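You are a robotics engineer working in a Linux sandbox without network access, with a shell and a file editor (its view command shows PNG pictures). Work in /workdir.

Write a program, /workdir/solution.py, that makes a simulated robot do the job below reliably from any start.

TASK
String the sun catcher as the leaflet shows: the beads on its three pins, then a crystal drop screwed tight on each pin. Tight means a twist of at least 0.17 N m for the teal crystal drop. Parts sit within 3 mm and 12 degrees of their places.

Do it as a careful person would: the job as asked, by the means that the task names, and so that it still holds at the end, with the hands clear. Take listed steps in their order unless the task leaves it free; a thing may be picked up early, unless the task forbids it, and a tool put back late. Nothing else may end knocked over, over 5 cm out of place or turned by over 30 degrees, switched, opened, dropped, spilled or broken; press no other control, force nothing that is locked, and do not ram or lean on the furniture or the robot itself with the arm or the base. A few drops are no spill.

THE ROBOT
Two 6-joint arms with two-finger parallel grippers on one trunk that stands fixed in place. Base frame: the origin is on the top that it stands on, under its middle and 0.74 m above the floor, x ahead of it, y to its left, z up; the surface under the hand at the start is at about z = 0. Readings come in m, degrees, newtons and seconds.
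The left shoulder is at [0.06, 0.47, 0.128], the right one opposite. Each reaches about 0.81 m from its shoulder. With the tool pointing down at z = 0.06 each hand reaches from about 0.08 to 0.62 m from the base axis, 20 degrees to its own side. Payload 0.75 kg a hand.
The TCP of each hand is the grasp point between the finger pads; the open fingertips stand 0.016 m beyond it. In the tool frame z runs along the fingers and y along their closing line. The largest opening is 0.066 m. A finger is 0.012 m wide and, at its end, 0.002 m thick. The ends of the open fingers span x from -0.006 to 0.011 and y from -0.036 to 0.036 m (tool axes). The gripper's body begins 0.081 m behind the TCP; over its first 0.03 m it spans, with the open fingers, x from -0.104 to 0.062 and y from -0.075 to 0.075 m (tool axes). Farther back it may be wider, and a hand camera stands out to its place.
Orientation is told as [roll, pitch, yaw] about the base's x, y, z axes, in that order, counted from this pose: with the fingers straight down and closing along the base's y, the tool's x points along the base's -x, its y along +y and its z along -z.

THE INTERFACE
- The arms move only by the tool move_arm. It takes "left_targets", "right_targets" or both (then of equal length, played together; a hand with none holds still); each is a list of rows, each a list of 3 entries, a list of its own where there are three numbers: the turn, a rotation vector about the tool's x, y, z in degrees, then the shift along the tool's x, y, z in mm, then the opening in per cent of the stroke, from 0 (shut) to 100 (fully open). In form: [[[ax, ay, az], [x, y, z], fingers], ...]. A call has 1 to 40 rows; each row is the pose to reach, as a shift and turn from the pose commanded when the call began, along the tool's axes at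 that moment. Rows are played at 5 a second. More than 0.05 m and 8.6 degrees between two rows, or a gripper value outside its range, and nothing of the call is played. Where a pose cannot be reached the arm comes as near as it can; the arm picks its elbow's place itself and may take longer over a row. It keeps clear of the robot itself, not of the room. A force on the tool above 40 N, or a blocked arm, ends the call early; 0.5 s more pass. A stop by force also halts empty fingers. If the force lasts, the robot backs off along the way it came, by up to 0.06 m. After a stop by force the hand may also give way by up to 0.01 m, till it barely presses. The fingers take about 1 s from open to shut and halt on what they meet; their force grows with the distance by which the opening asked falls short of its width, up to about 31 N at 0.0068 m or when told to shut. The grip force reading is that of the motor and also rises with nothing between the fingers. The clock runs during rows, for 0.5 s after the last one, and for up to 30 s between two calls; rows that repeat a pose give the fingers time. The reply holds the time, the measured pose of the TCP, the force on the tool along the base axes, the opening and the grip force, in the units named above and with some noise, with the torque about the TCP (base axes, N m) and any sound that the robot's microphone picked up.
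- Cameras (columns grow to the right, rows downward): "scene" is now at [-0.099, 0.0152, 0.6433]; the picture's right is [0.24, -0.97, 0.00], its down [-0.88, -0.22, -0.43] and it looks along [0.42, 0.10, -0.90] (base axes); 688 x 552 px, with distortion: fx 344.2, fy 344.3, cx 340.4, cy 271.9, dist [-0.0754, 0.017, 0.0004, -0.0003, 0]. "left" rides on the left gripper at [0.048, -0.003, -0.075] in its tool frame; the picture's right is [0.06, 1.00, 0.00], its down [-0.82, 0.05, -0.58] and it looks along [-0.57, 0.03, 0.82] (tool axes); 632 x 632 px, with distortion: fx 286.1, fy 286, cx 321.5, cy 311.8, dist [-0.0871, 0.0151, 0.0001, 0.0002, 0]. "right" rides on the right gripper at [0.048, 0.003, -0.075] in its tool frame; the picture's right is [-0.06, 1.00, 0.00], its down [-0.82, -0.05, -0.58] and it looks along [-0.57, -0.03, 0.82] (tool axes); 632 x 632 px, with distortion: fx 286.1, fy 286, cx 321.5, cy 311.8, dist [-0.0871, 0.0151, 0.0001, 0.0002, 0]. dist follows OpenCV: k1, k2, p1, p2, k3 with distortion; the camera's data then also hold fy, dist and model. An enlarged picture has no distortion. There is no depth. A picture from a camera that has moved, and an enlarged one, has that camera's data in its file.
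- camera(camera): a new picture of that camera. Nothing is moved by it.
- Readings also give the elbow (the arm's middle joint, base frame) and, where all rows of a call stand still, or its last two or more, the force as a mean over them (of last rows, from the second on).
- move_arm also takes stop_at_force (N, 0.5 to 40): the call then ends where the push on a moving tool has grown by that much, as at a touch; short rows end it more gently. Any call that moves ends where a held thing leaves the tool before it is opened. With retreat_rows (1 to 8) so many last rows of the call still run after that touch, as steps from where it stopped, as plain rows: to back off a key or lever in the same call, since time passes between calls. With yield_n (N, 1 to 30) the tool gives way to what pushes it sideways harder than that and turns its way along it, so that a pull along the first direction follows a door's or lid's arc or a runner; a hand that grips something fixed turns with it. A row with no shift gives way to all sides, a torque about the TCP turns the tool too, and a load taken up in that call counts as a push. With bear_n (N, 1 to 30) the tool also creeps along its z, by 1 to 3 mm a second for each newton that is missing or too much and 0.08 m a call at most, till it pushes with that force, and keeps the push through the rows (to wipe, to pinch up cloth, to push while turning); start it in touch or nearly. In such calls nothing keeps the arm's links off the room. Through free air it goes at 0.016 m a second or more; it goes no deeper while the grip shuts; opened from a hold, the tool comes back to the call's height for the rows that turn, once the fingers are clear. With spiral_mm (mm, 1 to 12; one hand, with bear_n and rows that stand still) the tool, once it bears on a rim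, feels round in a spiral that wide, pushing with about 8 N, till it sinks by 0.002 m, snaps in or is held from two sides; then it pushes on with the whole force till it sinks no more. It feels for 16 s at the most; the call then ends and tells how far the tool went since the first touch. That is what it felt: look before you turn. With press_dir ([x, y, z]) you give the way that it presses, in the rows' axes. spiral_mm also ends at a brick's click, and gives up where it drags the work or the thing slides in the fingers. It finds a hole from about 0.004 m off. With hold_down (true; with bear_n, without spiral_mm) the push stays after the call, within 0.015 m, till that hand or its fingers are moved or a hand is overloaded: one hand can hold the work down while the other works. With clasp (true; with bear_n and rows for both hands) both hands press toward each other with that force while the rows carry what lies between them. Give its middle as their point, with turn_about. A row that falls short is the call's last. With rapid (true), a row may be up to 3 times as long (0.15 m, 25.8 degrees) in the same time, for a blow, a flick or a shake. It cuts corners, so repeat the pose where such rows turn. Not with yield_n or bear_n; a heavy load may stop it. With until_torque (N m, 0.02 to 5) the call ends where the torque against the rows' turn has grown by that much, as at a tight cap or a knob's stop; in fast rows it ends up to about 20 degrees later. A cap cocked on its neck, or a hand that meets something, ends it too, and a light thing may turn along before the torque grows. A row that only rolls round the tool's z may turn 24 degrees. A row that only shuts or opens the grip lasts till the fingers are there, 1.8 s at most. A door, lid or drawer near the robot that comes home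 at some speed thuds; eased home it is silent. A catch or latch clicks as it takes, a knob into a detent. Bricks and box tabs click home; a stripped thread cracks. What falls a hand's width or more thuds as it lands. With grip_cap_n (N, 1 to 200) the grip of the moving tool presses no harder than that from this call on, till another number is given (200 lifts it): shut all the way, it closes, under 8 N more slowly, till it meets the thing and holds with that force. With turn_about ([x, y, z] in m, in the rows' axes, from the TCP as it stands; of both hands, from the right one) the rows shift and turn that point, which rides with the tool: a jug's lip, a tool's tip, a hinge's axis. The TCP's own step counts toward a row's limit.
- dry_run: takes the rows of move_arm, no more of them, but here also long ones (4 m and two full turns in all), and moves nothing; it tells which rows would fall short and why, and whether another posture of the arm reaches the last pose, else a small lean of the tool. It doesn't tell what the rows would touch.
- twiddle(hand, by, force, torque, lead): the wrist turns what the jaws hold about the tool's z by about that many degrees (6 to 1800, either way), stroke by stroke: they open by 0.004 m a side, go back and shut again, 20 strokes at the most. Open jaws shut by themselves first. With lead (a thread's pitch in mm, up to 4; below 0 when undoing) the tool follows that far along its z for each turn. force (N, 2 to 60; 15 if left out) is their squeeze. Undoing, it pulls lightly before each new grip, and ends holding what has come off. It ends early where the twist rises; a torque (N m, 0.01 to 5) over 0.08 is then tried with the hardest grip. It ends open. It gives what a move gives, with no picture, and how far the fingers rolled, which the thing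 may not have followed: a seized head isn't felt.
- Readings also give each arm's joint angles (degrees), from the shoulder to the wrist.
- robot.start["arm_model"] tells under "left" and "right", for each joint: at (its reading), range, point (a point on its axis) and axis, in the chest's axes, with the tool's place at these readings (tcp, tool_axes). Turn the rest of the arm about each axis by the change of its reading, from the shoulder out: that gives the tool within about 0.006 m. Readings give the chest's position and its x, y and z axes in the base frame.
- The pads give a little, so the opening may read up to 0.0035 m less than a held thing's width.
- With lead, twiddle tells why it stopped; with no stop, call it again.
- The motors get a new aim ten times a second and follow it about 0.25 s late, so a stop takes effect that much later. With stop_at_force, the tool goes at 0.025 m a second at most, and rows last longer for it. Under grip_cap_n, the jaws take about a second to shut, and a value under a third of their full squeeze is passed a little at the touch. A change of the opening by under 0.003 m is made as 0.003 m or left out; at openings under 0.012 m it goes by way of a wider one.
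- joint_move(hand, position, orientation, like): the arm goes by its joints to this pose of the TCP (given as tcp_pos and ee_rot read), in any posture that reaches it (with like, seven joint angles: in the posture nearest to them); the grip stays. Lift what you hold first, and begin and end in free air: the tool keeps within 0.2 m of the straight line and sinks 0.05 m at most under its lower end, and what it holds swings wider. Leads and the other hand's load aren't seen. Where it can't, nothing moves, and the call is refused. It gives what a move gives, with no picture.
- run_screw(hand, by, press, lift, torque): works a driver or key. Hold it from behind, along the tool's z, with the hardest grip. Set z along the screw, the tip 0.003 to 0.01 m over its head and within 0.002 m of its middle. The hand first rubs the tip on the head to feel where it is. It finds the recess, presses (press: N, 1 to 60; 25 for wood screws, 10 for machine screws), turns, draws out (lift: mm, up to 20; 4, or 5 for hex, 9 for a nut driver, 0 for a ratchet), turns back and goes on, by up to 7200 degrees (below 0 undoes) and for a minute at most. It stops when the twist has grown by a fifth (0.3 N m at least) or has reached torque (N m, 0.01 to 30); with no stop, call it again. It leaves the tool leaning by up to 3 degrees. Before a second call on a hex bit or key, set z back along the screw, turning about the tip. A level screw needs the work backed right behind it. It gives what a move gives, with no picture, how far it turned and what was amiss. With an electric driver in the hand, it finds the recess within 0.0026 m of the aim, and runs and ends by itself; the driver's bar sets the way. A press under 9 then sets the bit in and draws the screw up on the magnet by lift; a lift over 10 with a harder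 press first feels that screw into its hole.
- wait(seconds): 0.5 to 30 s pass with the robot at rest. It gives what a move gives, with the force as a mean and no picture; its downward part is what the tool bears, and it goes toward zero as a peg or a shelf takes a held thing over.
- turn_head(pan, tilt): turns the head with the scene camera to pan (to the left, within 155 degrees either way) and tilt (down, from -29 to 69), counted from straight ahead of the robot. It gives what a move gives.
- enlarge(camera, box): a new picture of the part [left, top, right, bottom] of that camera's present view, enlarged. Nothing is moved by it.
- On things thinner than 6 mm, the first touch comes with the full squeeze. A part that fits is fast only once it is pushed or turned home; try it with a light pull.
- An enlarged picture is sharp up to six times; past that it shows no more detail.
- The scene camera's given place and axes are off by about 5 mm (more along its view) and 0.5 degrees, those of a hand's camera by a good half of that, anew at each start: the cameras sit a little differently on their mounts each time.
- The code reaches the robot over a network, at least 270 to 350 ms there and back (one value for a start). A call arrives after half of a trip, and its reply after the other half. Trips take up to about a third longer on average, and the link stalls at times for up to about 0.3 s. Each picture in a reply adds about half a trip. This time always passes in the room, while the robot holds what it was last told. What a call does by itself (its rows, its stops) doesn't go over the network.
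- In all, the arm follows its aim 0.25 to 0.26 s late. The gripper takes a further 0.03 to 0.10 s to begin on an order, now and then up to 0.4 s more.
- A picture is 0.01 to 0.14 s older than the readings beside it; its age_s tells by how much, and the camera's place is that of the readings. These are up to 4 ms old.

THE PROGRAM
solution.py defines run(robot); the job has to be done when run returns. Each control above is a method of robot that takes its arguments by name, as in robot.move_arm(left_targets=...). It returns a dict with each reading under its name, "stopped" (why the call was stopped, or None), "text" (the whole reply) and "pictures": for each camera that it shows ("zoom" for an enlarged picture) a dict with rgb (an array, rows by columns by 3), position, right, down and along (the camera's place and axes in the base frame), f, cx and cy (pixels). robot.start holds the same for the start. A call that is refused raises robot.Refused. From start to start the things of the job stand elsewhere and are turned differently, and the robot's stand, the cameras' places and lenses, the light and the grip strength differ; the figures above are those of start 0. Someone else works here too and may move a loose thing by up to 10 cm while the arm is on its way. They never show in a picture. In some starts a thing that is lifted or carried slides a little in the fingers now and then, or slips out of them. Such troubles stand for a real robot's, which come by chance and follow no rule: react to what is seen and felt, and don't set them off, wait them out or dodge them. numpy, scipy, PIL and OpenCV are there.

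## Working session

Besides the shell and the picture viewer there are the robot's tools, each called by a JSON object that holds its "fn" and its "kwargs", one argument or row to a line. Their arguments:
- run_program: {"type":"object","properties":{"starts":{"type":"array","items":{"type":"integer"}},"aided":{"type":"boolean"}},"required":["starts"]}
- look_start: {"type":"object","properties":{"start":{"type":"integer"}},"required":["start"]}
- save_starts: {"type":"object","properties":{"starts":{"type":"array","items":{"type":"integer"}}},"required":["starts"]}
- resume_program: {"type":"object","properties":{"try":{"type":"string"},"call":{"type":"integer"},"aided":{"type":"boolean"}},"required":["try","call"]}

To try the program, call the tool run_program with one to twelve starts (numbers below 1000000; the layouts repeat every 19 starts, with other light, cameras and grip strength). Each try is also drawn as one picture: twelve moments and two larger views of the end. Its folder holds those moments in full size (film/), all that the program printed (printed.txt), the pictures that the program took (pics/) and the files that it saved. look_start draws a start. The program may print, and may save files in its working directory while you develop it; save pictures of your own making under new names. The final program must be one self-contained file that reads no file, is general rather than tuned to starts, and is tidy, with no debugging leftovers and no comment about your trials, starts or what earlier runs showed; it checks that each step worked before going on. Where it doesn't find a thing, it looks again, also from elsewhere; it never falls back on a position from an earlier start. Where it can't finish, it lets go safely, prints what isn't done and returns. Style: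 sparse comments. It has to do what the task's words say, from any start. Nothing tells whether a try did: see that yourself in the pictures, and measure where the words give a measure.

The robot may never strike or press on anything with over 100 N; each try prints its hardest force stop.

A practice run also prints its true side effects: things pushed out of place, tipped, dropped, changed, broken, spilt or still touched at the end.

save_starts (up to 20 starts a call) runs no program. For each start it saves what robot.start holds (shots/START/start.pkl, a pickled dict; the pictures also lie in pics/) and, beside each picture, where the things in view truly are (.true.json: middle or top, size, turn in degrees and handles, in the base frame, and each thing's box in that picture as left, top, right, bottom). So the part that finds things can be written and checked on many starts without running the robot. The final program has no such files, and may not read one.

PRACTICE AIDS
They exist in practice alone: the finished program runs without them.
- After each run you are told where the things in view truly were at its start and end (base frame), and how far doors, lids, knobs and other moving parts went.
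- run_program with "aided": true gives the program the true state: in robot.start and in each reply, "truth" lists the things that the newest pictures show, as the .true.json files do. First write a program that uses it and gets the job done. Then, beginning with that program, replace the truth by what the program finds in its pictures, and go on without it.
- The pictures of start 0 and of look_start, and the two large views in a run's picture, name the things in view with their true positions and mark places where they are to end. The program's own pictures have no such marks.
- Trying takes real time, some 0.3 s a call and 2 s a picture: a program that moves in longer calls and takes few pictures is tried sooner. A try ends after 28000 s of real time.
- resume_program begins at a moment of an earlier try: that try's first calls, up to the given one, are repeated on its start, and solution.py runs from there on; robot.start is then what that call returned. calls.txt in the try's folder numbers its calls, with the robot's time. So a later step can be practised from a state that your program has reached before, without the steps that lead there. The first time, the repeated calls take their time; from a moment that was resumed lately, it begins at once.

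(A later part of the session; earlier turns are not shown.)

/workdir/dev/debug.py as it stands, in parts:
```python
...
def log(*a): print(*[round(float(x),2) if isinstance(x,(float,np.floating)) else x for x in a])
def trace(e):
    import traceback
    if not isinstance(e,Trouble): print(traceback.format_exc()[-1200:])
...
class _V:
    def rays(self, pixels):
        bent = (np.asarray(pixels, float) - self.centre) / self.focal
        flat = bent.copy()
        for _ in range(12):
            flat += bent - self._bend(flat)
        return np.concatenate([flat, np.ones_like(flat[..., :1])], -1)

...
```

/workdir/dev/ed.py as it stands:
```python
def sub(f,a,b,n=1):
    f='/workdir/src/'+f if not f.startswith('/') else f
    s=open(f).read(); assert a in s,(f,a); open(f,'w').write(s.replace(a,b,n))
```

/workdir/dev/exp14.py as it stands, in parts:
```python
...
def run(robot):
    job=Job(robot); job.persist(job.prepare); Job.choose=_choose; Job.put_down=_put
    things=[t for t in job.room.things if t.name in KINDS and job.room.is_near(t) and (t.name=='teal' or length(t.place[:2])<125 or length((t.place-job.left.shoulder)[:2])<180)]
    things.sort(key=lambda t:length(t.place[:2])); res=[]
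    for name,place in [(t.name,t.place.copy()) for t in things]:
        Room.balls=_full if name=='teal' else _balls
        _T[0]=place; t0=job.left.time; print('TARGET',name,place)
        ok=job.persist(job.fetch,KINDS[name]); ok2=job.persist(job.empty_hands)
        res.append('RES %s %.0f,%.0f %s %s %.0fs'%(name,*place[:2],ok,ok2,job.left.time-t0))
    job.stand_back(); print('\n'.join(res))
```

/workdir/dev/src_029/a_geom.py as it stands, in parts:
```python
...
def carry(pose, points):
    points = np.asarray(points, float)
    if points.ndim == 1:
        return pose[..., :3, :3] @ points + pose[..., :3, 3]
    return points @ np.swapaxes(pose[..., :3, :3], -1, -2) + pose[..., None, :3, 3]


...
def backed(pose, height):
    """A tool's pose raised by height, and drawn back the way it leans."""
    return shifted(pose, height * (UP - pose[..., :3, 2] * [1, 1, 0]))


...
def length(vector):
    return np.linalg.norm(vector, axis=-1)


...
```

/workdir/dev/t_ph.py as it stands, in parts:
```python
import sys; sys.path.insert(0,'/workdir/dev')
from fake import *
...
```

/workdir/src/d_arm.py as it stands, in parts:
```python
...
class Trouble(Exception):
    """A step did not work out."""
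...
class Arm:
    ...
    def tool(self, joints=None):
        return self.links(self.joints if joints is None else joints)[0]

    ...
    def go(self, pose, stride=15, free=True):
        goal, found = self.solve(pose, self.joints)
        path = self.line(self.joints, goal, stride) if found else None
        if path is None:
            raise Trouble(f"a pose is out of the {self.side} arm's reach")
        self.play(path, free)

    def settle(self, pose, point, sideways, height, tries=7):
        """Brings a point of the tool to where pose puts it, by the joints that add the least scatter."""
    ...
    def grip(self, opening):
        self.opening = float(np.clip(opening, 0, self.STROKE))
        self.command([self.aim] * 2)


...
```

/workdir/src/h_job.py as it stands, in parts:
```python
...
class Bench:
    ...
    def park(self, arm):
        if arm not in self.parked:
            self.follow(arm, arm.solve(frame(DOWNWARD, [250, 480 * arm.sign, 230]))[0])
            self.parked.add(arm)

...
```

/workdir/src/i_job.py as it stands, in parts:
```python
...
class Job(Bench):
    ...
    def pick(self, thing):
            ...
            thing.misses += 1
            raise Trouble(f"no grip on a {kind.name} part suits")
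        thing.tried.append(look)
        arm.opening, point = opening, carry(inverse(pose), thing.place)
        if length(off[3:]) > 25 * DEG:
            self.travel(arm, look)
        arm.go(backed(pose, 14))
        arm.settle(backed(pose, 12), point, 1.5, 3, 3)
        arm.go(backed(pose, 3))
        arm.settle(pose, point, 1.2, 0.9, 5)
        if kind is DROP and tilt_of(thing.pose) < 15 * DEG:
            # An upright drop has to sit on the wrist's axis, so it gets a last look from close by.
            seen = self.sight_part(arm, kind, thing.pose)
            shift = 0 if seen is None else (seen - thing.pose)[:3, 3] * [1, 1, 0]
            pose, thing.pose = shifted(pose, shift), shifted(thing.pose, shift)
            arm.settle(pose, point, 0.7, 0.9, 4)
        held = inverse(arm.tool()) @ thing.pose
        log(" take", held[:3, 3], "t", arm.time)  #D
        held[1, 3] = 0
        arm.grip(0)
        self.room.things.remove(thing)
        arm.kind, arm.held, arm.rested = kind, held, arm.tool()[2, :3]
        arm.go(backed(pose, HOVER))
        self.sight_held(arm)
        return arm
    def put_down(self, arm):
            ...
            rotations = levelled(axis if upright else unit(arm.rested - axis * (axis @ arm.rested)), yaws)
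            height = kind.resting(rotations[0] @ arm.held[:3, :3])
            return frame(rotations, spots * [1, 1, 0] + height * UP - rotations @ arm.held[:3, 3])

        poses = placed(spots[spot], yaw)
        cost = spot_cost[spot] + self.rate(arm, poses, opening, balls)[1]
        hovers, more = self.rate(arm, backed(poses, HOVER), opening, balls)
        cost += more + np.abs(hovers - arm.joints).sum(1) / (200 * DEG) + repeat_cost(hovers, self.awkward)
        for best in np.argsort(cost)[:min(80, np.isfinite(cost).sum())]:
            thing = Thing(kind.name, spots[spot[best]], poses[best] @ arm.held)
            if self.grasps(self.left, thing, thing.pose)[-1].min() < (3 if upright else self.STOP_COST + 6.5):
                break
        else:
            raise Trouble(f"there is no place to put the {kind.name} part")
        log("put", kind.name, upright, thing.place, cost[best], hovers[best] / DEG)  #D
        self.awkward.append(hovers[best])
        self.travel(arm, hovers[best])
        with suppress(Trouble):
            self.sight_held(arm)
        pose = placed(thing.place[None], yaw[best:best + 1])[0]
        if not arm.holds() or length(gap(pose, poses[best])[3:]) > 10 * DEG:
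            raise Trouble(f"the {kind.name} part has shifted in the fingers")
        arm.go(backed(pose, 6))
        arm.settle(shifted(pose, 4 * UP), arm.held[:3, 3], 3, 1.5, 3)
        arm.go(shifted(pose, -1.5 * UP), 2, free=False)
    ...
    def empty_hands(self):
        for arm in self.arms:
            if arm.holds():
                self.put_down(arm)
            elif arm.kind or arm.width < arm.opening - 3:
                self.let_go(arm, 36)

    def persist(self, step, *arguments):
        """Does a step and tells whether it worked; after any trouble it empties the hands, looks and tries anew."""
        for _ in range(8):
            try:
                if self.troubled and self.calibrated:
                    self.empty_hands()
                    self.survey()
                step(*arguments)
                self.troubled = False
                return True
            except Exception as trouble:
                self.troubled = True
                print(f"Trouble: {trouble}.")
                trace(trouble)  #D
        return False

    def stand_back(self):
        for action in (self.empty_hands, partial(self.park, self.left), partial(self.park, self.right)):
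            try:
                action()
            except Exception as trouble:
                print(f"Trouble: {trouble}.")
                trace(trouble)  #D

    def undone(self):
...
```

```bash
cd /workdir; for s in 1913 1918; do echo == $s; grep -E "TARGET|Trouble|^plan|^put|STOP|^dry|RES|reach|short|^cal" runs/031_start$s/printed.txt | cut -c1-420; done
```

```text
== 1913
cal left 6 6 [-0.7 -0.  -0.3  2.9  0.8 -0.8 -0.   0.1  0.2  0.1] [ 2.7 -1.9  1.1] [ 0.2 -0.1  0. ] [282.   57.3] t 71.0
TARGET white [ 76.8 -26.9   8. ]
dry left hand would fall short: row 6 (row 6: the arm would meet the robot's body; short by 0.014 m and 0.0 degrees; no clear posture 
plan white [ 76.8 -26.9   8. ] left 4.11 35.0 [  78.6   41.6   63.2   18.3   86.4 -119.6] t 77.9
plan white [ 71.6 -27.    6.7] left 5.32 35.0 [  79.1   41.4   63.7   18.4   85.9 -119.2] t 90.2
put white True [100.  30.  10.] 1.83 [  75.7   35.6   74.5   15.1   87.2 -137.7]
TARGET teal [ 43.5 -74.1   8. ]
plan teal [ 41.2 -78.3   8. ] left 6.75 36.0 [ 92.6  44.1  54.1  -2.9  81.4 -12.3] t 113.8
Trouble: the left arm has no clear way.
plan teal [ 43.5 -74.1   8. ] left 15.05 36.0 [88.6 49.3 45.   5.6 90.6 58.5] t 126.1
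plan teal [ 43.6 -74.9   9.4] left 29.78 36.0 [74.7 39.2 75.5 42.3 69.2 76.3] t 135.2
plan teal [ 43.7 -74.7   9.6] left 29.53 36.0 [74.6 39.1 75.5 42.3 69.3 76.3] t 143.2
put teal False [100. 210.  10.] 4.88 [ 51.6  11.8 123.2  30.1  76.9  34.9]
plan teal [100.4 210.1   9.8] left 17.28 36.0 [117.2   5.4 132.8 -44.2  69.9 141.1] t 177.0
plan teal [101.9 208.3   9.5] left 16.4 36.0 [116.8   5.6 132.7 -44.5  69.7 140.9] t 183.4
put teal True [100. 210.  10.] 3.32 [119.    6.2 131.8 -44.6  72.7 -37.3]
plan teal [101.2 211.4  17.9] left 0.01 36.0 [ 81.6  -8.1 133.6  -3.   54.1 -38.3] t 213.8
plan teal [100.2 210.3  18.2] left 0.0 36.0 [ 81.9  -8.  133.4  -3.   54.2 -38.1] t 218.3
put teal True [100. 210.  10.] 0.38 [ 82.3  -8.8 134.3  -3.4  53.  -37.4]
TARGET teal [281.  200.5   8. ]
plan teal [281.1 200.5   8. ] left 0.37 36.0 [ 51.3   6.6 115.5  -2.9  57.5   6.3] t 242.2
plan teal [275.3 199.6  10.4] left 25.14 36.0 [ 54.4   0.5 125.2  -7.6  44.5  23.2] t 247.9
plan teal [275.4 199.4  10.6] left 25.0 36.0 [ 54.4   0.5 125.1  -7.6  44.6  23.2] t 252.8
put teal False [250. 210.  10.] 0.82 [ 60.9  -0.3 126.4 -14.5  49.5  68.1]
plan teal [252.  210.2  10. ] left 18.37 36.0 [  36.2   28.2   95.6   21.2   93.2 -149.8] t 281.5
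plan teal [250.8 208.1  10.6] left 16.59 36.0 [  36.6   28.2   95.5   21.3   93.3 -149.6] t 290.8
put teal True [280. 210.  10.] 3.19 [ 25.4  23.3 104.1  32.7  84.3  41.8]
plan teal [279.3 208.8  18.8] left 0.45 36.0 [ 50.6   5.3 117.2  -2.9  57.   95.7] t 322.2
plan teal [279.9 208.5  18.8] left 0.0 36.0 [ 50.6   5.4 117.1  -2.9  57.1  95.6] t 326.0
put teal True [280. 210.  10.] 0.41 [ 50.6   5.5 117.   -3.1  57.4 110.8]
TARGET teal [369.3  68.3   8. ]
plan teal [369.4  68.4   8. ] left 0.36 36.0 [53.  34.3 71.8 -2.9 73.5 68.1] t 355.2
plan teal [361.9  65.2  10.7] left 25.08 36.0 [49.  36.4 69.7  7.  76.4 73.3] t 360.6
put teal False [370. 270.  10.] 1.94 [ 26.3  10.6 111.8   9.1  58.2  80.1]
plan teal [368.8 270.5  10.7] left 17.26 36.0 [  8.8  20.7 108.   36.9  74.1  49.5] t 390.4
plan teal [372.1 267.9  10.7] left 16.99 36.0 [  9.1  21.2 107.   37.   74.3  49.9] t 393.4
put teal True [370. 300.  10.] 1.31 [   2.6   22.4  106.5   38.3   81.7 -134.7]
plan teal [369.4 300.2  19.5] left 0.01 36.0 [  29.4    7.2  114.5   -3.    57.9 -135.5] t 424.0
plan teal [369.4 300.   19.3] left 0.0 36.0 [  29.5    7.2  114.5   -3.    57.8 -135.5] t 428.6
put teal True [370. 300.  10.] 0.42 [  29.4    7.4  114.3   -3.    58.  -120.5]
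RES white 77,-27 True True 36s
RES teal 44,-74 True True 128s
RES teal 281,200 True True 113s
RES teal 369,68 True True 100s
== 1918
cal left 6 6 [-0.3  0.4 -0.9  1.6 -0.7 -2.2  0.1 -0.3  0.3 -0. ] [-0.8  1.7 -0.7] [ 0.1  0.  -0. ] [288.9 157.1] t 67.4
TARGET green [ 83.4 327.1   8. ]
plan green [ 83.4 327.1   8. ] left 8.98 34.0 [ 83.2 -21.4 148.4  -3.   64.1  -4.2] t 78.3
plan green [ 81.9 322.6   7. ] left 8.37 34.0 [ 83.8 -20.4 147.7  -2.9  63.8  -3.7] t 84.9
put green True [130.  60.  10.] 2.37 [81.5 26.2 87.8 -3.  77.5 -6.3]
TARGET gold [166.4 342.5   8. ]
plan gold [166.4 342.5   8. ] left 6.0 32.0 [ 52.5 -17.  144.7  -3.1  63.3  -4.8] t 109.3
plan gold [166.5 340.7   4.8] left 5.79 32.0 [ 52.8 -16.6 144.5  -3.1  63.2  -4.6] t 114.1
put gold True [190. 300.  10.] 2.53 [ 59.3  -8.6 136.6  -7.6  62.6 -25.6]
TARGET teal [430.4 -33.6   8. ]
plan teal [430.4 -33.6   8. ] left 13.72 36.0 [ 51.3  47.3  49.7   5.7  68.7 -23.7] t 137.4
plan teal [428.3 -32.5  10. ] right 24.75 36.0 [  54.9   22.9  104.1  -43.9   16.9 -124.2] t 9.2
cal right 4 4 [-0.1 -1.2 -0.1 -1.8  1.2  2.7 -0.7 -0.1 -0.2 -0. ] [-0.7 -2.2  1.3] [0.1 0.  0. ] [289.  157.6] t 181.2
plan teal [428.3 -32.5  10. ] right 25.42 36.0 [ 55.2  22.8 105.  -49.9  14.4  60.8] t 181.2
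plan teal [427.  -35.1  11.9] right 25.06 36.0 [ 55.2  22.2 105.5 -50.1  14.6  61.1] t 187.6
put teal True [190. -30.  10.] 4.73 [51.2 29.8 92.4 49.1 73.5 58.2]
plan teal [189.  -27.9  22. ] left 0.03 36.0 [75.9 35.3 69.  -1.6 76.7  2.7] t 151.8
plan teal [190.8 -27.6  18.5] left 0.01 36.0 [75.7 35.6 69.3 -1.6 76.2  2.5] t 231.6
put teal True [160. -30.  10.] 1.66 [79.2 34.7 71.1 -1.8 75.2 -9. ]
TARGET teal [433.  128.9   8. ]
plan teal [433.  128.9   8. ] left 0.05 36.0 [ 42.8  33.7  72.7  -1.6  74.7 -15.4] t 259.8
plan teal [429.3 124.   10. ] left 24.34 36.0 [ 43.7  34.3  72.6  -1.7  74.2 -56.1] t 265.6
plan teal [429.  123.9  10. ] left 24.0 36.0 [ 43.7  34.3  72.6  -1.7  74.2 -56.1] t 270.9
put teal False [400. 120.  10.] 1.37 [ 46.6  30.3  79.4  -2.   70.9 -41.5]
plan teal [400.6 120.    9.7] left 17.79 36.0 [  28.3   19.1  111.4   59.2   45.3 -103.4] t 296.8
plan teal [395.3 119.8  10.4] left 17.18 36.0 [  28.7   18.3  112.4   59.6   44.9 -103.6] t 301.3
put teal True [400.  90.  10.] 5.97 [ 30.4  20.5 109.5  64.2  45.   74.8]
plan teal [401.1  88.6  18.6] left 0.04 36.0 [48.6 35.  70.3 -1.6 75.8 80.4] t 330.9
plan teal [401.1  89.3  18.2] left 0.0 36.0 [48.5 34.9 70.6 -1.6 75.6 80.3] t 335.4
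put teal True [400. 120.  10.] 1.36 [46.2 29.8 79.4 -1.5 71.4 78. ]
TARGET teal [439.9 527.3   8. ]
plan teal [439.9 527.3   8. ] left 0.05 36.0 [ -8.2  12.1 107.6  -1.6  61.3  83.6] t 358.9
plan teal [434.4 527.5  10.3] left 16.87 36.0 [ 13.5  28.1  95.6 -36.9  86.5 138. ] t 364.4
plan teal [434.9 527.7  10.6] left 16.44 36.0 [ 13.4  28.2  95.4 -36.9  86.6 138. ] t 370.0
put teal True [370. 330.  10.] 6.15 [ -2.   21.  108.   36.7  83.3  43.7]
plan teal [371.4 330.1  18.4] left 0.02 36.0 [ 24.6   5.1 117.5  -1.6  58.5  41.4] t 402.8
plan teal [371.4 330.1  18.5] left 0.0 36.0 [ 24.6   5.1 117.5  -1.6  58.5  41.3] t 406.9
put teal True [370. 330.  10.] 2.6 [ 24.6   4.9 117.8  -1.5  58.5  26.3]
RES green 83,327 True True 31s
RES gold 166,342 True True 28s
RES teal 430,-34 True True 122s
RES teal 433,129 True True 99s
RES teal 440,527 True True 72s
```

```bash
cd /workdir; cat > solution.py <<'E'
def run(robot):
    print(robot.start["text"])
    print(robot.start.get("stopped"))
    for name, v in (("z", [0, 0, 1]), ("x", [1, 0, 0]), ("-x", [-1, 0, 0]), ("y", [0, 1, 0]), ("-y", [0, -1, 0])):
        rows = [[[0, 0, 0], [2.0 * n * c for c in v], 54.5] for n in range(1, 16)]
        print(name, robot.dry_run(left_targets=rows)["text"][:260])
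E
```

```text
(no output)
```

{"fn": "resume_program", "kwargs": {
  "try": "029_start1913",
  "call": 947
}}

```text
start 1913: the program ran to its end; ended at 1431 s after 5 calls; force stops 0; side effects: none; picture: runs/032_start1913/film.png
truly, at the start (base frame, m): gold spacer bead middle [0.493, 0.362, 0.005], turned -50.0 degrees; blue barrel bead middle [0.202, 0.154, 0.01], turned -165.0 degrees; white pearl bead middle [0.076, -0.026, 0.008], turned 14.0 degrees; green faceted bead middle [0.124, -0.061, 0.008], turned 101.0 degrees; gold spacer bead middle [0.19, 0.115, 0.005], turned -1.0 degrees; red round bead middle [0.211, -0.019, 0.009], turned -55.0 degrees; white pearl bead middle [0.135, -0.16, 0.008], turned 65.0 degrees; orange faceted bead middle [0.447, 0.289, 0.01], turned 5.0 degrees; white pearl bead middle [0.411, 0.015, 0.008], turned -7.0 degrees; blue barrel bead middle [0.151, -0.01, 0.01], turned 93.0 degrees; green faceted bead middle [0.109, 0.119, 0.008], turned 134.0 degrees; gold spacer bead middle [0.252, 0.388, 0.005], turned -159.0 degrees; blue barrel bead middle [0.157, -0.114, 0.01], turned 120.0 degrees; white pearl bead middle [0.213, -0.122, 0.008], turned 156.0 degrees; green faceted bead middle [0.242, 0.285, 0.008], turned -45.0 degrees; teal crystal drop middle [0.047, -0.073, 0.01], turned 20.0 degrees
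truly, at the end (base frame, m): gold spacer bead middle [0.284, 0.003, 0.051], turned 153.0 degrees; blue barrel bead middle [0.284, 0.058, 0.132], turned -149.0 degrees; white pearl bead middle [0.284, 0.06, 0.08], turned 24.0 degrees; green faceted bead middle [0.285, 0.003, 0.098], turned 56.0 degrees; gold spacer bead middle [0.284, 0.114, 0.051], turned 159.0 degrees; red round bead middle [0.284, 0.059, 0.064], turned -94.0 degrees; white pearl bead middle [0.285, 0.005, 0.083], turned 123.0 degrees; orange faceted bead middle [0.284, 0.06, 0.097], turned 40.0 degrees; white pearl bead middle [0.283, 0.059, 0.114], turned 66.0 degrees; blue barrel bead middle [0.284, 0.114, 0.066], turned 133.0 degrees; green faceted bead middle [0.282, 0.113, 0.098], turned 162.0 degrees; gold spacer bead middle [0.283, 0.058, 0.051], turned 179.0 degrees; blue barrel bead middle [0.285, 0.004, 0.066], turned -177.0 degrees; white pearl bead middle [0.282, 0.114, 0.083], turned 153.0 degrees; green faceted bead middle [0.283, 0.059, 0.149], turned -57.0 degrees; teal crystal drop middle [0.047, -0.073, 0.01], turned 20.0 degrees
time_s: 1428.6
left_tcp_pos: [0.0533, -0.0671, 0.0145]
left_ee_rot: [-0.1, -40.9, -161.5]
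left_ft_force: [-0.4, 0.7, 0.6]
left_moment: [0.0, 0.02, -0.01]
left_width: 0.0362
left_gripper_force: 0.1
left_joint angles: [76.7, 42.4, 0.0, 76.2, 45.7, 65.7, -106.2]
left_elbow: [0.1169, 0.2298, 0.3089]
left hand out of reach, approached as far as the arm can: row 1 (row 1: the arm would meet the robot's body; short by 0.004 m and 0.0 degrees)
right_tcp_pos: [0.2491, -0.4817, 0.2272]
right_ee_rot: [1.1, 0.0, -0.1]
right_ft_force: [0.7, 0.0, -0.6]
right_moment: [-0.02, 0.0, -0.02]
right_width: 0.066
right_gripper_force: 0.1
right_joint angles: [-4.7, -32.3, 0.0, 119.7, 1.1, 92.7, -4.6]
right_elbow: [-0.049, -0.4611, 0.4138]
left joints allow a turn about the tool's z of: [70.0, -40.0]
chest position: [-0.0001, -0.0001, 0.1278]
chest axes: [[1.0, 0.0, 0.0], [0.0, 1.0, 0.0], [0.0, 0.0, 1.0]]
head pan, tilt: [4.9, 60.0]
None
z left hand would fall short: row 2, 3, 4, 5, 6, 7, 8, 9, 10, 11, 12, 13, 14, 15 (row 2: the arm would meet the robot's body; short by 0.003 m and 0.0 degrees; no clear posture reaches the last pose from here)
x every row is in reach
-x left hand would fall short: row 2, 3, 4, 5, 6, 7, 8, 9, 10, 11, 12, 13, 14, 15 (row 2: the arm would meet the robot's body; short by 0.004 m and 0.0 degrees; no clear posture reaches the last pose from here; it does with the tool turned by [11.0, -8.0, -7.0] d
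y every row is in reach
-y left hand would fall short: row 2, 3, 4, 5, 6, 7, 8, 9, 10, 11, 12, 13, 14, 15 (row 2: the arm would meet the robot's body; short by 0.004 m and 0.0 degrees; no clear posture reaches the last pose from here)
```

```bash
cd /workdir; python3 - <<'E'
import sys; sys.path.insert(0,'/workdir/dev')
from ed import sub
sub('i_job.py','''        arm.go(backed(pose, 3))
        arm.settle(pose, point, 1.2, 0.9, 5)
''','''        try:
            arm.go(backed(pose, 3))
            arm.settle(pose, point, 1.2, 0.9, 5)
        except Trouble:
            # Beside its own body the robot may halt the hand a little short, which does for a grip.
            log(" short", carry(arm.tool(), point) - thing.place)  #D
            if length(carry(arm.tool(), point) - thing.place) > 4:
                raise
''')
sub('i_job.py','''        for best in np.argsort(cost)[:min(80, np.isfinite(cost).sum())]:
            thing =''','''        order = np.argsort(cost)[:min(80, np.isfinite(cost).sum())]
        if not len(order):
            raise Trouble(f"there is no place to put the {kind.name} part")
        # If no spot allows a good next grip, the loop ends on the handiest one.
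        for best in [*order, order[0]]:
            thing =''')
sub('i_job.py','''                break
        else:
            raise Trouble(f"there is no place to put the {kind.name} part")
        log("put"''','''                break
        log("put"''')
sub('i_job.py','''        for _ in range(8):
            try:
                if self.troubled''','''        for _ in range(12):
            try:
                if self.troubled''')
sub('i_job.py','''        for action in (self.empty_hands, partial(self.park, self.left), partial(self.park, self.right)):
            try:
                action()
            except Exception as trouble:
                print(f"Trouble: {trouble}.")
                trace(trouble)  #D
''','''        self.empty_hands()
        for arm in self.arms:
            self.park(arm)
''')
sub('i_job.py','''    job.stand_back()
    print("\\n".join(job.undone())''','''    clear = job.persist(job.stand_back)
    if not clear:
        print("Not done: the hands are not clear.")
    print("\\n".join(job.undone())''')
E
sed -i 's/    job.stand_back(); print/    job.persist(job.stand_back); print/' dev/exp14.py
python3 - <<'E'
import sys; sys.path.insert(0,'/workdir/dev')
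from ed import sub
sub('i_job.py','''    clear = job.persist(job.stand_back)
    if not clear:
''','''    if not job.persist(job.stand_back):
''')
E
tail -22 src/i_job.py; dev/build.sh dev/exp14.py
```

```text
            self.park(arm)

    def undone(self):
        lines = []
        for pin, name in enumerate(PIN_NAMES):
            missing = [kind.name + " bead" for kind in STRINGS[pin][len(self.room.strung[pin]):]]
            missing += [] if pin in self.tight else ["tight drop"]
            if missing:
                lines.append(f"Not done: the {name} pin lacks its {', '.join(missing)}.")
        return lines


def run(robot):
    job = Job(robot)
    beads = [(pin, n + 1) for pin, string in enumerate(STRINGS) for n in range(len(string))]
    if job.persist(job.prepare) and all(job.persist(job.string, pin, count) for pin, count in beads):
        # The middle drop goes on last: it would be in the way of the hand turning over a side pin.
        for pin in (1, 2, 0):
            job.persist(job.screw, pin)
    if not job.persist(job.stand_back):
        print("Not done: the hands are not clear.")
    print("\n".join(job.undone()) or "The sun catcher is strung and its drops are tight.")
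1935 solution.py
```

{"fn": "run_program", "kwargs": {
  "starts": [3800,3801,3802,3803,3804,3805,3806,3807,3808,3809]
}}

```text
start 3800: the program ran to its end; ended at 434 s after 259 calls; force stops 0; side effects: none; picture: runs/033_start3800/film.png
truly, at the start (base frame, m): gold spacer bead middle [0.302, 0.445, 0.005], turned -139.0 degrees; blue barrel bead middle [0.121, 0.211, 0.01], turned 71.0 degrees; white pearl bead middle [0.14, 0.015, 0.008], turned -172.0 degrees; green faceted bead middle [0.061, 0.219, 0.008], turned -92.0 degrees; gold spacer bead middle [0.229, -0.118, 0.005], turned -164.0 degrees; red round bead middle [0.358, 0.392, 0.009], turned -119.0 degrees; white pearl bead middle [0.184, -0.099, 0.008], turned 139.0 degrees; orange faceted bead middle [0.322, 0.046, 0.01], turned 98.0 degrees; white pearl bead middle [0.391, -0.06, 0.008], turned 50.0 degrees; blue barrel bead middle [0.078, -0.138, 0.01], turned 10.0 degrees; green faceted bead middle [0.38, 0.101, 0.008], turned 133.0 degrees; gold spacer bead middle [0.212, 0.255, 0.005], turned 146.0 degrees; blue barrel bead middle [0.14, -0.127, 0.01], turned -51.0 degrees; white pearl bead middle [0.165, 0.117, 0.008], turned -111.0 degrees; green faceted bead middle [0.121, 0.074, 0.008], turned 47.0 degrees; teal crystal drop middle [0.373, 0.168, 0.01], turned -130.0 degrees
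truly, at the end (base frame, m): gold spacer bead middle [0.302, 0.445, 0.005], turned -139.0 degrees; blue barrel bead middle [0.121, 0.211, 0.01], turned 71.0 degrees; white pearl bead middle [0.14, 0.015, 0.008], turned -172.0 degrees; green faceted bead middle [0.061, 0.219, 0.008], turned -92.0 degrees; gold spacer bead middle [0.229, -0.118, 0.005], turned -164.0 degrees; red round bead middle [0.358, 0.392, 0.009], turned -119.0 degrees; white pearl bead middle [0.184, -0.099, 0.008], turned 139.0 degrees; orange faceted bead middle [0.322, 0.046, 0.01], turned 98.0 degrees; white pearl bead middle [0.391, -0.06, 0.008], turned 50.0 degrees; blue barrel bead middle [0.078, -0.138, 0.01], turned 10.0 degrees; green faceted bead middle [0.38, 0.101, 0.008], turned 133.0 degrees; gold spacer bead middle [0.212, 0.255, 0.005], turned 146.0 degrees; blue barrel bead middle [0.14, -0.127, 0.01], turned -51.0 degrees; white pearl bead middle [0.165, 0.117, 0.008], turned -111.0 degrees; green faceted bead middle [0.121, 0.074, 0.008], turned 47.0 degrees; teal crystal drop middle [0.364, 0.175, 0.019], turned 80.0 degrees

start 3801: the program ran to its end; ended at 472 s after 289 calls; force stops 0; side effects: none; picture: runs/033_start3801/film.png
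truly, at the start (base frame, m): gold spacer bead middle [0.134, 0.33, 0.005], turned 146.0 degrees; blue barrel bead middle [0.245, 0.445, 0.01], turned -98.0 degrees; white pearl bead middle [0.35, 0.069, 0.008], turned 117.0 degrees; green faceted bead middle [0.343, 0.362, 0.008], turned 62.0 degrees; gold spacer bead middle [0.085, -0.049, 0.005], turned 123.0 degrees; red round bead middle [0.047, 0.119, 0.009], turned -114.0 degrees; white pearl bead middle [0.21, -0.077, 0.008], turned 59.0 degrees; orange faceted bead middle [0.2, 0.227, 0.01], turned -168.0 degrees; white pearl bead middle [0.331, 0.197, 0.008], turned -52.0 degrees; blue barrel bead middle [0.24, -0.141, 0.01], turned 47.0 degrees; green faceted bead middle [0.286, -0.104, 0.008], turned -169.0 degrees; gold spacer bead middle [0.241, -0.031, 0.005], turned -81.0 degrees; blue barrel bead middle [0.384, 0.145, 0.01], turned -99.0 degrees; white pearl bead middle [0.305, 0.097, 0.008], turned -89.0 degrees; green faceted bead middle [0.225, 0.267, 0.008], turned 73.0 degrees; teal crystal drop middle [0.154, -0.145, 0.01], turned 22.0 degrees
truly, at the end (base frame, m): gold spacer bead middle [0.157, 0.305, 0.005], turned 147.0 degrees; blue barrel bead middle [0.245, 0.445, 0.01], turned -98.0 degrees; white pearl bead middle [0.35, 0.069, 0.008], turned 117.0 degrees; green faceted bead middle [0.343, 0.362, 0.008], turned 62.0 degrees; gold spacer bead middle [0.131, 0.036, 0.005], turned 138.0 degrees; red round bead middle [0.047, 0.119, 0.009], turned -114.0 degrees; white pearl bead middle [0.21, -0.077, 0.008], turned 59.0 degrees; orange faceted bead middle [0.2, 0.227, 0.01], turned -168.0 degrees; white pearl bead middle [0.331, 0.197, 0.008], turned -52.0 degrees; blue barrel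 bead middle [0.24, -0.141, 0.01], turned 47.0 degrees; green faceted bead middle [0.286, -0.104, 0.008], turned -169.0 degrees; gold spacer bead middle [0.241, -0.031, 0.005], turned -81.0 degrees; blue barrel bead middle [0.384, 0.145, 0.01], turned -99.0 degrees; white pearl bead middle [0.305, 0.097, 0.008], turned -89.0 degrees; green faceted bead middle [0.225, 0.267, 0.008], turned 73.0 degrees; teal crystal drop middle [0.128, 0.123, 0.019], turned -109.0 degrees

start 3802: the program ran to its end; ended at 490 s after 293 calls; force stops 0; side effects: none; picture: runs/033_start3802/film.png
truly, at the start (base frame, m): gold spacer bead middle [0.368, 0.019, 0.005], turned 146.0 degrees; blue barrel bead middle [0.379, 0.137, 0.01], turned 92.0 degrees; white pearl bead middle [0.313, -0.199, 0.008], turned 27.0 degrees; green faceted bead middle [0.244, 0.406, 0.008], turned 53.0 degrees; gold spacer bead middle [0.081, 0.046, 0.005], turned 98.0 degrees; red round bead middle [0.233, 0.218, 0.009], turned -17.0 degrees; white pearl bead middle [0.416, -0.212, 0.008], turned -82.0 degrees; orange faceted bead middle [0.297, -0.079, 0.01], turned -47.0 degrees; white pearl bead middle [0.554, -0.198, 0.008], turned 111.0 degrees; blue barrel bead middle [0.194, -0.181, 0.01], turned -36.0 degrees; green faceted bead middle [0.117, 0.134, 0.008], turned -122.0 degrees; gold spacer bead middle [0.204, 0.051, 0.005], turned -170.0 degrees; blue barrel bead middle [0.206, 0.002, 0.01], turned 94.0 degrees; white pearl bead middle [0.366, 0.1, 0.008], turned 35.0 degrees; green faceted bead middle [0.151, 0.059, 0.008], turned -126.0 degrees; teal crystal drop middle [0.229, -0.121, 0.01], turned -68.0 degrees
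truly, at the end (base frame, m): gold spacer bead middle [0.368, 0.019, 0.005], turned 146.0 degrees; blue barrel bead middle [0.379, 0.137, 0.01], turned 92.0 degrees; white pearl bead middle [0.313, -0.199, 0.008], turned 27.0 degrees; green faceted bead middle [0.244, 0.406, 0.008], turned 53.0 degrees; gold spacer bead middle [0.1, 0.03, 0.005], turned 112.0 degrees; red round bead middle [0.233, 0.218, 0.009], turned -17.0 degrees; white pearl bead middle [0.416, -0.212, 0.008], turned -82.0 degrees; orange faceted bead middle [0.297, -0.079, 0.01], turned -47.0 degrees; white pearl bead middle [0.554, -0.198, 0.008], turned 111.0 degrees; blue barrel bead middle [0.194, -0.181, 0.01], turned -36.0 degrees; green faceted bead middle [0.117, 0.134, 0.008], turned -122.0 degrees; gold spacer bead middle [0.204, 0.051, 0.005], turned -170.0 degrees; blue barrel bead middle [0.206, 0.002, 0.01], turned 94.0 degrees; white pearl bead middle [0.366, 0.1, 0.008], turned 35.0 degrees; green faceted bead middle [0.151, 0.059, 0.008], turned -126.0 degrees; teal crystal drop middle [0.163, 0.242, 0.019], turned -95.0 degrees

start 3803: the program ran to its end; ended at 355 s after 207 calls; force stops 0; side effects: none; picture: runs/033_start3803/film.png
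truly, at the start (base frame, m): gold spacer bead middle [0.328, 0.341, 0.005], turned 51.0 degrees; blue barrel bead middle [0.413, 0.146, 0.01], turned 178.0 degrees; white pearl bead middle [0.117, -0.049, 0.008], turned -115.0 degrees; green faceted bead middle [0.434, -0.043, 0.008], turned 43.0 degrees; gold spacer bead middle [0.195, -0.073, 0.005], turned 22.0 degrees; red round bead middle [0.202, 0.208, 0.009], turned -133.0 degrees; white pearl bead middle [0.114, -0.146, 0.008], turned -76.0 degrees; orange faceted bead middle [0.387, 0.255, 0.01], turned 169.0 degrees; white pearl bead middle [0.459, -0.002, 0.008], turned -153.0 degrees; blue barrel bead middle [0.144, 0.01, 0.01], turned -136.0 degrees; green faceted bead middle [0.272, 0.365, 0.008], turned 28.0 degrees; gold spacer bead middle [0.241, 0.254, 0.005], turned -82.0 degrees; blue barrel bead middle [0.385, -0.219, 0.01], turned 82.0 degrees; white pearl bead middle [0.368, -0.179, 0.008], turned -105.0 degrees; green faceted bead middle [0.271, 0.209, 0.008], turned -139.0 degrees; teal crystal drop middle [0.155, 0.108, 0.01], turned 34.0 degrees
truly, at the end (base frame, m): gold spacer bead middle [0.328, 0.341, 0.005], turned 51.0 degrees; blue barrel bead middle [0.413, 0.146, 0.01], turned 178.0 degrees; white pearl bead middle [0.117, -0.049, 0.008], turned -115.0 degrees; green faceted bead middle [0.434, -0.043, 0.008], turned 43.0 degrees; gold spacer bead middle [0.195, -0.073, 0.005], turned 22.0 degrees; red round bead middle [0.202, 0.208, 0.009], turned -133.0 degrees; white pearl bead middle [0.114, -0.146, 0.008], turned -76.0 degrees; orange faceted bead middle [0.387, 0.255, 0.01], turned 169.0 degrees; white pearl bead middle [0.459, -0.002, 0.008], turned -153.0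 degrees; blue barrel bead middle [0.144, 0.01, 0.01], turned -136.0 degrees; green faceted bead middle [0.272, 0.365, 0.008], turned 28.0 degrees; gold spacer bead middle [0.241, 0.254, 0.005], turned -82.0 degrees; blue barrel bead middle [0.385, -0.219, 0.01], turned 82.0 degrees; white pearl bead middle [0.368, -0.179, 0.008], turned -105.0 degrees; green faceted bead middle [0.271, 0.209, 0.008], turned -139.0 degrees; teal crystal drop middle [0.16, 0.12, 0.019], turned -153.0 degrees

start 3804: the program ran to its end; ended at 410 s after 234 calls; force stops 0; side effects: none; picture: runs/033_start3804/film.png
truly, at the start (base frame, m): gold spacer bead middle [0.378, 0.396, 0.005], turned 117.0 degrees; blue barrel bead middle [0.203, 0.086, 0.01], turned 85.0 degrees; white pearl bead middle [0.362, 0.057, 0.008], turned -15.0 degrees; green faceted bead middle [0.314, 0.264, 0.008], turned -108.0 degrees; gold spacer bead middle [0.497, -0.218, 0.005], turned -131.0 degrees; red round bead middle [0.061, 0.268, 0.009], turned 157.0 degrees; white pearl bead middle [0.442, -0.256, 0.008], turned -33.0 degrees; orange faceted bead middle [0.241, 0.173, 0.01], turned 131.0 degrees; white pearl bead middle [0.131, -0.027, 0.008], turned -99.0 degrees; blue barrel bead middle [0.323, -0.237, 0.01], turned 173.0 degrees; green faceted bead middle [0.272, 0.306, 0.008], turned 0.0 degrees; gold spacer bead middle [0.412, 0.244, 0.005], turned 147.0 degrees; blue barrel bead middle [0.357, -0.147, 0.01], turned 3.0 degrees; white pearl bead middle [0.247, -0.258, 0.008], turned -172.0 degrees; green faceted bead middle [0.194, 0.129, 0.008], turned -103.0 degrees; teal crystal drop middle [0.294, -0.073, 0.01], turned -174.0 degrees
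truly, at the end (base frame, m): gold spacer bead middle [0.378, 0.396, 0.005], turned 117.0 degrees; blue barrel bead middle [0.203, 0.086, 0.01], turned 85.0 degrees; white pearl bead middle [0.362, 0.057, 0.008], turned -15.0 degrees; green faceted bead middle [0.314, 0.264, 0.008], turned -108.0 degrees; gold spacer bead middle [0.497, -0.218, 0.005], turned -131.0 degrees; red round bead middle [0.061, 0.268, 0.009], turned 157.0 degrees; white pearl bead middle [0.442, -0.256, 0.008], turned -33.0 degrees; orange faceted bead middle [0.241, 0.173, 0.01], turned 131.0 degrees; white pearl bead middle [0.131, -0.027, 0.008], turned -99.0 degrees; blue barrel bead middle [0.323, -0.237, 0.01], turned 173.0 degrees; green faceted bead middle [0.272, 0.306, 0.008], turned 0.0 degrees; gold spacer bead middle [0.412, 0.244, 0.005], turned 147.0 degrees; blue barrel bead middle [0.357, -0.147, 0.01], turned 3.0 degrees; white pearl bead middle [0.247, -0.258, 0.008], turned -172.0 degrees; green faceted bead middle [0.194, 0.129, 0.008], turned -103.0 degrees; teal crystal drop middle [0.135, 0.091, 0.019], turned -59.0 degrees

start 3805: the program ran to its end; ended at 471 s after 289 calls; force stops 0; side effects: none; picture: runs/033_start3805/film.png
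truly, at the start (base frame, m): gold spacer bead middle [0.23, 0.27, 0.005], turned 50.0 degrees; blue barrel bead middle [0.202, 0.317, 0.01], turned 89.0 degrees; white pearl bead middle [0.194, 0.071, 0.008], turned 25.0 degrees; green faceted bead middle [0.268, 0.441, 0.008], turned 43.0 degrees; gold spacer bead middle [0.265, -0.169, 0.005], turned -103.0 degrees; red round bead middle [0.361, 0.115, 0.009], turned -157.0 degrees; white pearl bead middle [0.067, 0.108, 0.008], turned -25.0 degrees; orange faceted bead middle [0.298, 0.392, 0.01], turned 40.0 degrees; white pearl bead middle [0.297, 0.041, 0.008], turned 145.0 degrees; blue barrel bead middle [0.155, 0.165, 0.01], turned -17.0 degrees; green faceted bead middle [0.26, 0.345, 0.008], turned -17.0 degrees; gold spacer bead middle [0.163, 0.403, 0.005], turned -145.0 degrees; blue barrel bead middle [0.415, -0.083, 0.01], turned -39.0 degrees; white pearl bead middle [0.432, 0.277, 0.008], turned -83.0 degrees; green faceted bead middle [0.205, 0.203, 0.008], turned -110.0 degrees; teal crystal drop middle [0.341, -0.053, 0.01], turned -84.0 degrees
truly, at the end (base frame, m): gold spacer bead middle [0.23, 0.27, 0.005], turned 50.0 degrees; blue barrel bead middle [0.202, 0.317, 0.01], turned 89.0 degrees; white pearl bead middle [0.194, 0.071, 0.008], turned 25.0 degrees; green faceted bead middle [0.268, 0.441, 0.008], turned 43.0 degrees; gold spacer bead middle [0.265, -0.169, 0.005], turned -103.0 degrees; red round bead middle [0.361, 0.115, 0.009], turned -157.0 degrees; white pearl bead middle [0.067, 0.108, 0.008], turned -25.0 degrees; orange faceted bead middle [0.298, 0.392, 0.01], turned 40.0 degrees; white pearl bead middle [0.297, 0.041, 0.008], turned 145.0 degrees; blue barrel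 bead middle [0.155, 0.165, 0.01], turned -17.0 degrees; green faceted bead middle [0.26, 0.345, 0.008], turned -17.0 degrees; gold spacer bead middle [0.129, 0.27, 0.005], turned -175.0 degrees; blue barrel bead middle [0.415, -0.083, 0.01], turned -39.0 degrees; white pearl bead middle [0.432, 0.277, 0.008], turned -83.0 degrees; green faceted bead middle [0.205, 0.203, 0.008], turned -110.0 degrees; teal crystal drop middle [0.131, 0.03, 0.019], turned 43.0 degrees

start 3806: the program ran to its end; ended at 508 s after 299 calls; force stops 0; side effects: none; picture: runs/033_start3806/film.png
truly, at the start (base frame, m): gold spacer bead middle [0.193, 0.111, 0.005], turned -172.0 degrees; blue barrel bead middle [0.365, -0.026, 0.01], turned -161.0 degrees; white pearl bead middle [0.442, -0.216, 0.008], turned -28.0 degrees; green faceted bead middle [0.401, 0.294, 0.008], turned 171.0 degrees; gold spacer bead middle [0.237, -0.171, 0.005], turned -51.0 degrees; red round bead middle [0.3, 0.217, 0.009], turned -24.0 degrees; white pearl bead middle [0.181, -0.121, 0.008], turned 170.0 degrees; orange faceted bead middle [0.086, 0.166, 0.01], turned 41.0 degrees; white pearl bead middle [0.203, 0.184, 0.008], turned 134.0 degrees; blue barrel bead middle [0.031, -0.068, 0.01], turned 51.0 degrees; green faceted bead middle [0.354, 0.028, 0.008], turned 162.0 degrees; gold spacer bead middle [0.153, 0.231, 0.005], turned -165.0 degrees; blue barrel bead middle [0.332, -0.126, 0.01], turned -76.0 degrees; white pearl bead middle [0.297, -0.279, 0.008], turned -76.0 degrees; green faceted bead middle [0.281, 0.305, 0.008], turned 7.0 degrees; teal crystal drop middle [0.147, -0.004, 0.01], turned -40.0 degrees
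truly, at the end (base frame, m): gold spacer bead middle [0.193, 0.111, 0.005], turned -172.0 degrees; blue barrel bead middle [0.365, -0.026, 0.01], turned -161.0 degrees; white pearl bead middle [0.442, -0.216, 0.008], turned -28.0 degrees; green faceted bead middle [0.401, 0.294, 0.008], turned 171.0 degrees; gold spacer bead middle [0.237, -0.171, 0.005], turned -51.0 degrees; red round bead middle [0.3, 0.217, 0.009], turned -24.0 degrees; white pearl bead middle [0.181, -0.121, 0.008], turned 170.0 degrees; orange faceted bead middle [0.086, 0.166, 0.01], turned 41.0 degrees; white pearl bead middle [0.203, 0.184, 0.008], turned 134.0 degrees; blue barrel bead middle [0.1, -0.063, 0.01], turned 66.0 degrees; green faceted bead middle [0.354, 0.028, 0.008], turned 162.0 degrees; gold spacer bead middle [0.153, 0.231, 0.005], turned -165.0 degrees; blue barrel bead middle [0.332, -0.126, 0.01], turned -76.0 degrees; white pearl bead middle [0.297, -0.279, 0.008], turned -76.0 degrees; green faceted bead middle [0.281, 0.305, 0.008], turned 7.0 degrees; teal crystal drop middle [0.219, 0.267, 0.019], turned -95.0 degrees

start 3807: the program ran to its end; ended at 443 s after 256 calls; force stops 0; side effects: none; picture: runs/033_start3807/film.png
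truly, at the start (base frame, m): gold spacer bead middle [0.411, 0.092, 0.005], turned 0.0 degrees; blue barrel bead middle [0.344, 0.276, 0.01], turned 114.0 degrees; white pearl bead middle [0.08, -0.208, 0.008], turned 122.0 degrees; green faceted bead middle [0.382, 0.01, 0.008], turned -32.0 degrees; gold spacer bead middle [0.093, -0.049, 0.005], turned -89.0 degrees; red round bead middle [0.174, 0.082, 0.009], turned -125.0 degrees; white pearl bead middle [0.405, -0.03, 0.008], turned -177.0 degrees; orange faceted bead middle [0.344, 0.324, 0.01], turned 105.0 degrees; white pearl bead middle [0.297, -0.236, 0.008], turned 99.0 degrees; blue barrel bead middle [0.219, 0.026, 0.01], turned -4.0 degrees; green faceted bead middle [0.269, 0.315, 0.008], turned -119.0 degrees; gold spacer bead middle [0.303, 0.198, 0.005], turned -35.0 degrees; blue barrel bead middle [0.382, 0.152, 0.01], turned -156.0 degrees; white pearl bead middle [0.135, 0.101, 0.008], turned 86.0 degrees; green faceted bead middle [0.216, 0.164, 0.008], turned -108.0 degrees; teal crystal drop middle [0.313, -0.135, 0.01], turned -23.0 degrees
truly, at the end (base frame, m): gold spacer bead middle [0.411, 0.092, 0.005], turned 0.0 degrees; blue barrel bead middle [0.344, 0.276, 0.01], turned 114.0 degrees; white pearl bead middle [0.08, -0.208, 0.008], turned 122.0 degrees; green faceted bead middle [0.382, 0.01, 0.008], turned -32.0 degrees; gold spacer bead middle [0.129, 0.028, 0.005], turned -90.0 degrees; red round bead middle [0.174, 0.082, 0.009], turned -125.0 degrees; white pearl bead middle [0.405, -0.03, 0.008], turned -177.0 degrees; orange faceted bead middle [0.344, 0.324, 0.01], turned 105.0 degrees; white pearl bead middle [0.297, -0.236, 0.008], turned 99.0 degrees;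 blue barrel bead middle [0.22, 0.025, 0.01], turned -4.0 degrees; green faceted bead middle [0.269, 0.315, 0.008], turned -119.0 degrees; gold spacer bead middle [0.303, 0.198, 0.005], turned -35.0 degrees; blue barrel bead middle [0.382, 0.152, 0.01], turned -156.0 degrees; white pearl bead middle [0.135, 0.101, 0.008], turned 86.0 degrees; green faceted bead middle [0.216, 0.164, 0.008], turned -108.0 degrees; teal crystal drop middle [0.132, 0.18, 0.019], turned -64.0 degrees

start 3808: the program ran to its end; ended at 367 s after 221 calls; force stops 0; side effects: none; picture: runs/033_start3808/film.png
truly, at the start (base frame, m): gold spacer bead middle [0.151, 0.187, 0.005], turned 71.0 degrees; blue barrel bead middle [0.217, 0.005, 0.01], turned -79.0 degrees; white pearl bead middle [0.371, 0.089, 0.008], turned -153.0 degrees; green faceted bead middle [0.312, 0.221, 0.008], turned 47.0 degrees; gold spacer bead middle [0.282, -0.22, 0.005], turned -81.0 degrees; red round bead middle [0.329, 0.178, 0.009], turned 78.0 degrees; white pearl bead middle [0.169, -0.273, 0.008], turned 101.0 degrees; orange faceted bead middle [0.347, -0.12, 0.01], turned -159.0 degrees; white pearl bead middle [0.118, 0.127, 0.008], turned -6.0 degrees; blue barrel bead middle [0.216, 0.074, 0.01], turned 76.0 degrees; green faceted bead middle [0.358, 0.008, 0.008], turned 134.0 degrees; gold spacer bead middle [0.399, 0.31, 0.005], turned 115.0 degrees; blue barrel bead middle [0.116, -0.107, 0.01], turned -109.0 degrees; white pearl bead middle [0.291, -0.053, 0.008], turned 102.0 degrees; green faceted bead middle [0.272, 0.185, 0.008], turned 111.0 degrees; teal crystal drop middle [0.145, -0.052, 0.01], turned -127.0 degrees
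truly, at the end (base frame, m): gold spacer bead middle [0.151, 0.187, 0.005], turned 71.0 degrees; blue barrel bead middle [0.217, 0.005, 0.01], turned -79.0 degrees; white pearl bead middle [0.371, 0.089, 0.008], turned -153.0 degrees; green faceted bead middle [0.312, 0.221, 0.008], turned 47.0 degrees; gold spacer bead middle [0.282, -0.22, 0.005], turned -81.0 degrees; red round bead middle [0.329, 0.178, 0.009], turned 78.0 degrees; white pearl bead middle [0.169, -0.273, 0.008], turned 101.0 degrees; orange faceted bead middle [0.347, -0.12, 0.01], turned -159.0 degrees; white pearl bead middle [0.118, 0.127, 0.008], turned -6.0 degrees; blue barrel bead middle [0.216, 0.074, 0.01], turned 76.0 degrees; green faceted bead middle [0.358, 0.008, 0.008], turned 134.0 degrees; gold spacer bead middle [0.399, 0.31, 0.005], turned 115.0 degrees; blue barrel bead middle [0.116, -0.107, 0.01], turned -109.0 degrees; white pearl bead middle [0.291, -0.053, 0.008], turned 102.0 degrees; green faceted bead middle [0.272, 0.185, 0.008], turned 111.0 degrees; teal crystal drop middle [0.098, 0.059, 0.019], turned 87.0 degrees

start 3809: the program ran to its end; ended at 468 s after 272 calls; force stops 0; side effects: none; picture: runs/033_start3809/film.png
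truly, at the start (base frame, m): gold spacer bead middle [0.221, 0.192, 0.005], turned -73.0 degrees; blue barrel bead middle [0.143, 0.279, 0.01], turned -174.0 degrees; white pearl bead middle [0.295, -0.162, 0.008], turned -169.0 degrees; green faceted bead middle [0.285, 0.3, 0.008], turned -21.0 degrees; gold spacer bead middle [0.391, 0.092, 0.005], turned -127.0 degrees; red round bead middle [0.449, 0.15, 0.009], turned -130.0 degrees; white pearl bead middle [0.384, -0.049, 0.008], turned -70.0 degrees; orange faceted bead middle [0.208, 0.127, 0.01], turned 71.0 degrees; white pearl bead middle [0.403, -0.15, 0.008], turned 113.0 degrees; blue barrel bead middle [0.153, 0.081, 0.01], turned -165.0 degrees; green faceted bead middle [0.185, 0.021, 0.008], turned 178.0 degrees; gold spacer bead middle [0.153, 0.22, 0.005], turned 12.0 degrees; blue barrel bead middle [0.384, 0.138, 0.01], turned -36.0 degrees; white pearl bead middle [0.153, -0.135, 0.008], turned 173.0 degrees; green faceted bead middle [0.391, 0.005, 0.008], turned 42.0 degrees; teal crystal drop middle [0.481, -0.174, 0.01], turned 154.0 degrees
truly, at the end (base frame, m): gold spacer bead middle [0.221, 0.192, 0.005], turned -73.0 degrees; blue barrel bead middle [0.143, 0.279, 0.01], turned -174.0 degrees; white pearl bead middle [0.295, -0.162, 0.008], turned -169.0 degrees; green faceted bead middle [0.285, 0.3, 0.008], turned -21.0 degrees; gold spacer bead middle [0.391, 0.092, 0.005], turned -127.0 degrees; red round bead middle [0.449, 0.15, 0.009], turned -130.0 degrees; white pearl bead middle [0.384, -0.049, 0.008], turned -70.0 degrees; orange faceted bead middle [0.208, 0.127, 0.01], turned 71.0 degrees; white pearl bead middle [0.403, -0.15, 0.008], turned 113.0 degrees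; blue barrel bead middle [0.153, 0.081, 0.01], turned -165.0 degrees; green faceted bead middle [0.185, 0.021, 0.008], turned 178.0 degrees; gold spacer bead middle [0.153, 0.22, 0.005], turned 12.0 degrees; blue barrel bead middle [0.384, 0.138, 0.01], turned -36.0 degrees; white pearl bead middle [0.153, -0.135, 0.008], turned 173.0 degrees; green faceted bead middle [0.391, 0.005, 0.008], turned 42.0 degrees; teal crystal drop middle [0.135, 0.152, 0.019], turned 41.0 degrees
```

```bash
cd /workdir; for s in 3800 3801 3802 3803 3804 3805 3806 3807 3808 3809; do echo "== $s $(grep -E '^RES' runs/033_start$s/printed.txt | cut -c5- | sed 's/True True/ok/' | tr '\n' ';')"; grep -E "Trouble|^ short|out of reach|Traceback" runs/033_start$s/printed.txt | cut -c1-200; done
```

```text
== 3800 teal 286,-79 ok 141s;teal 204,300 ok 103s;teal 383,175 ok 108s;
== 3801 gold 87,-53 ok 41s;teal 155,-151 ok 130s;gold 138,325 ok 29s;teal 232,367 ok 82s;teal 285,357 ok 111s;
== 3802 gold 83,48 ok 36s;teal 233,-117 ok 158s;teal 114,357 ok 105s;teal 295,275 ok 100s;
== 3803 teal 155,109 ok 113s;teal 306,303 ok 77s;teal 408,358 ok 80s;
== 3804 teal 154,232 ok 76s;teal 305,-66 ok 128s;teal 382,119 ok 122s;
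== 3805 teal 345,-50 ok 118s;teal 310,299 ok 78s;teal 431,27 ok 116s;gold 163,403 ok 67s;
== 3806 blue 40,-62 ok 113s;teal 109,77 ok 98s;teal 154,4 ok 99s;teal 381,118 ok 113s;
Trouble: a teal part is not where it was seen.
== 3807 gold 97,-46 ok 36s;teal 178,273 ok 76s;teal 317,-132 ok 137s;teal 372,238 ok 105s;
Trouble: a teal part is not where it was seen.
== 3808 teal 152,-46 ok 114s;teal 38,251 ok 96s;teal 271,379 ok 75s;
== 3809 teal 176,388 ok 119s;teal 353,343 ok 71s;teal 490,-174 ok 192s;
```

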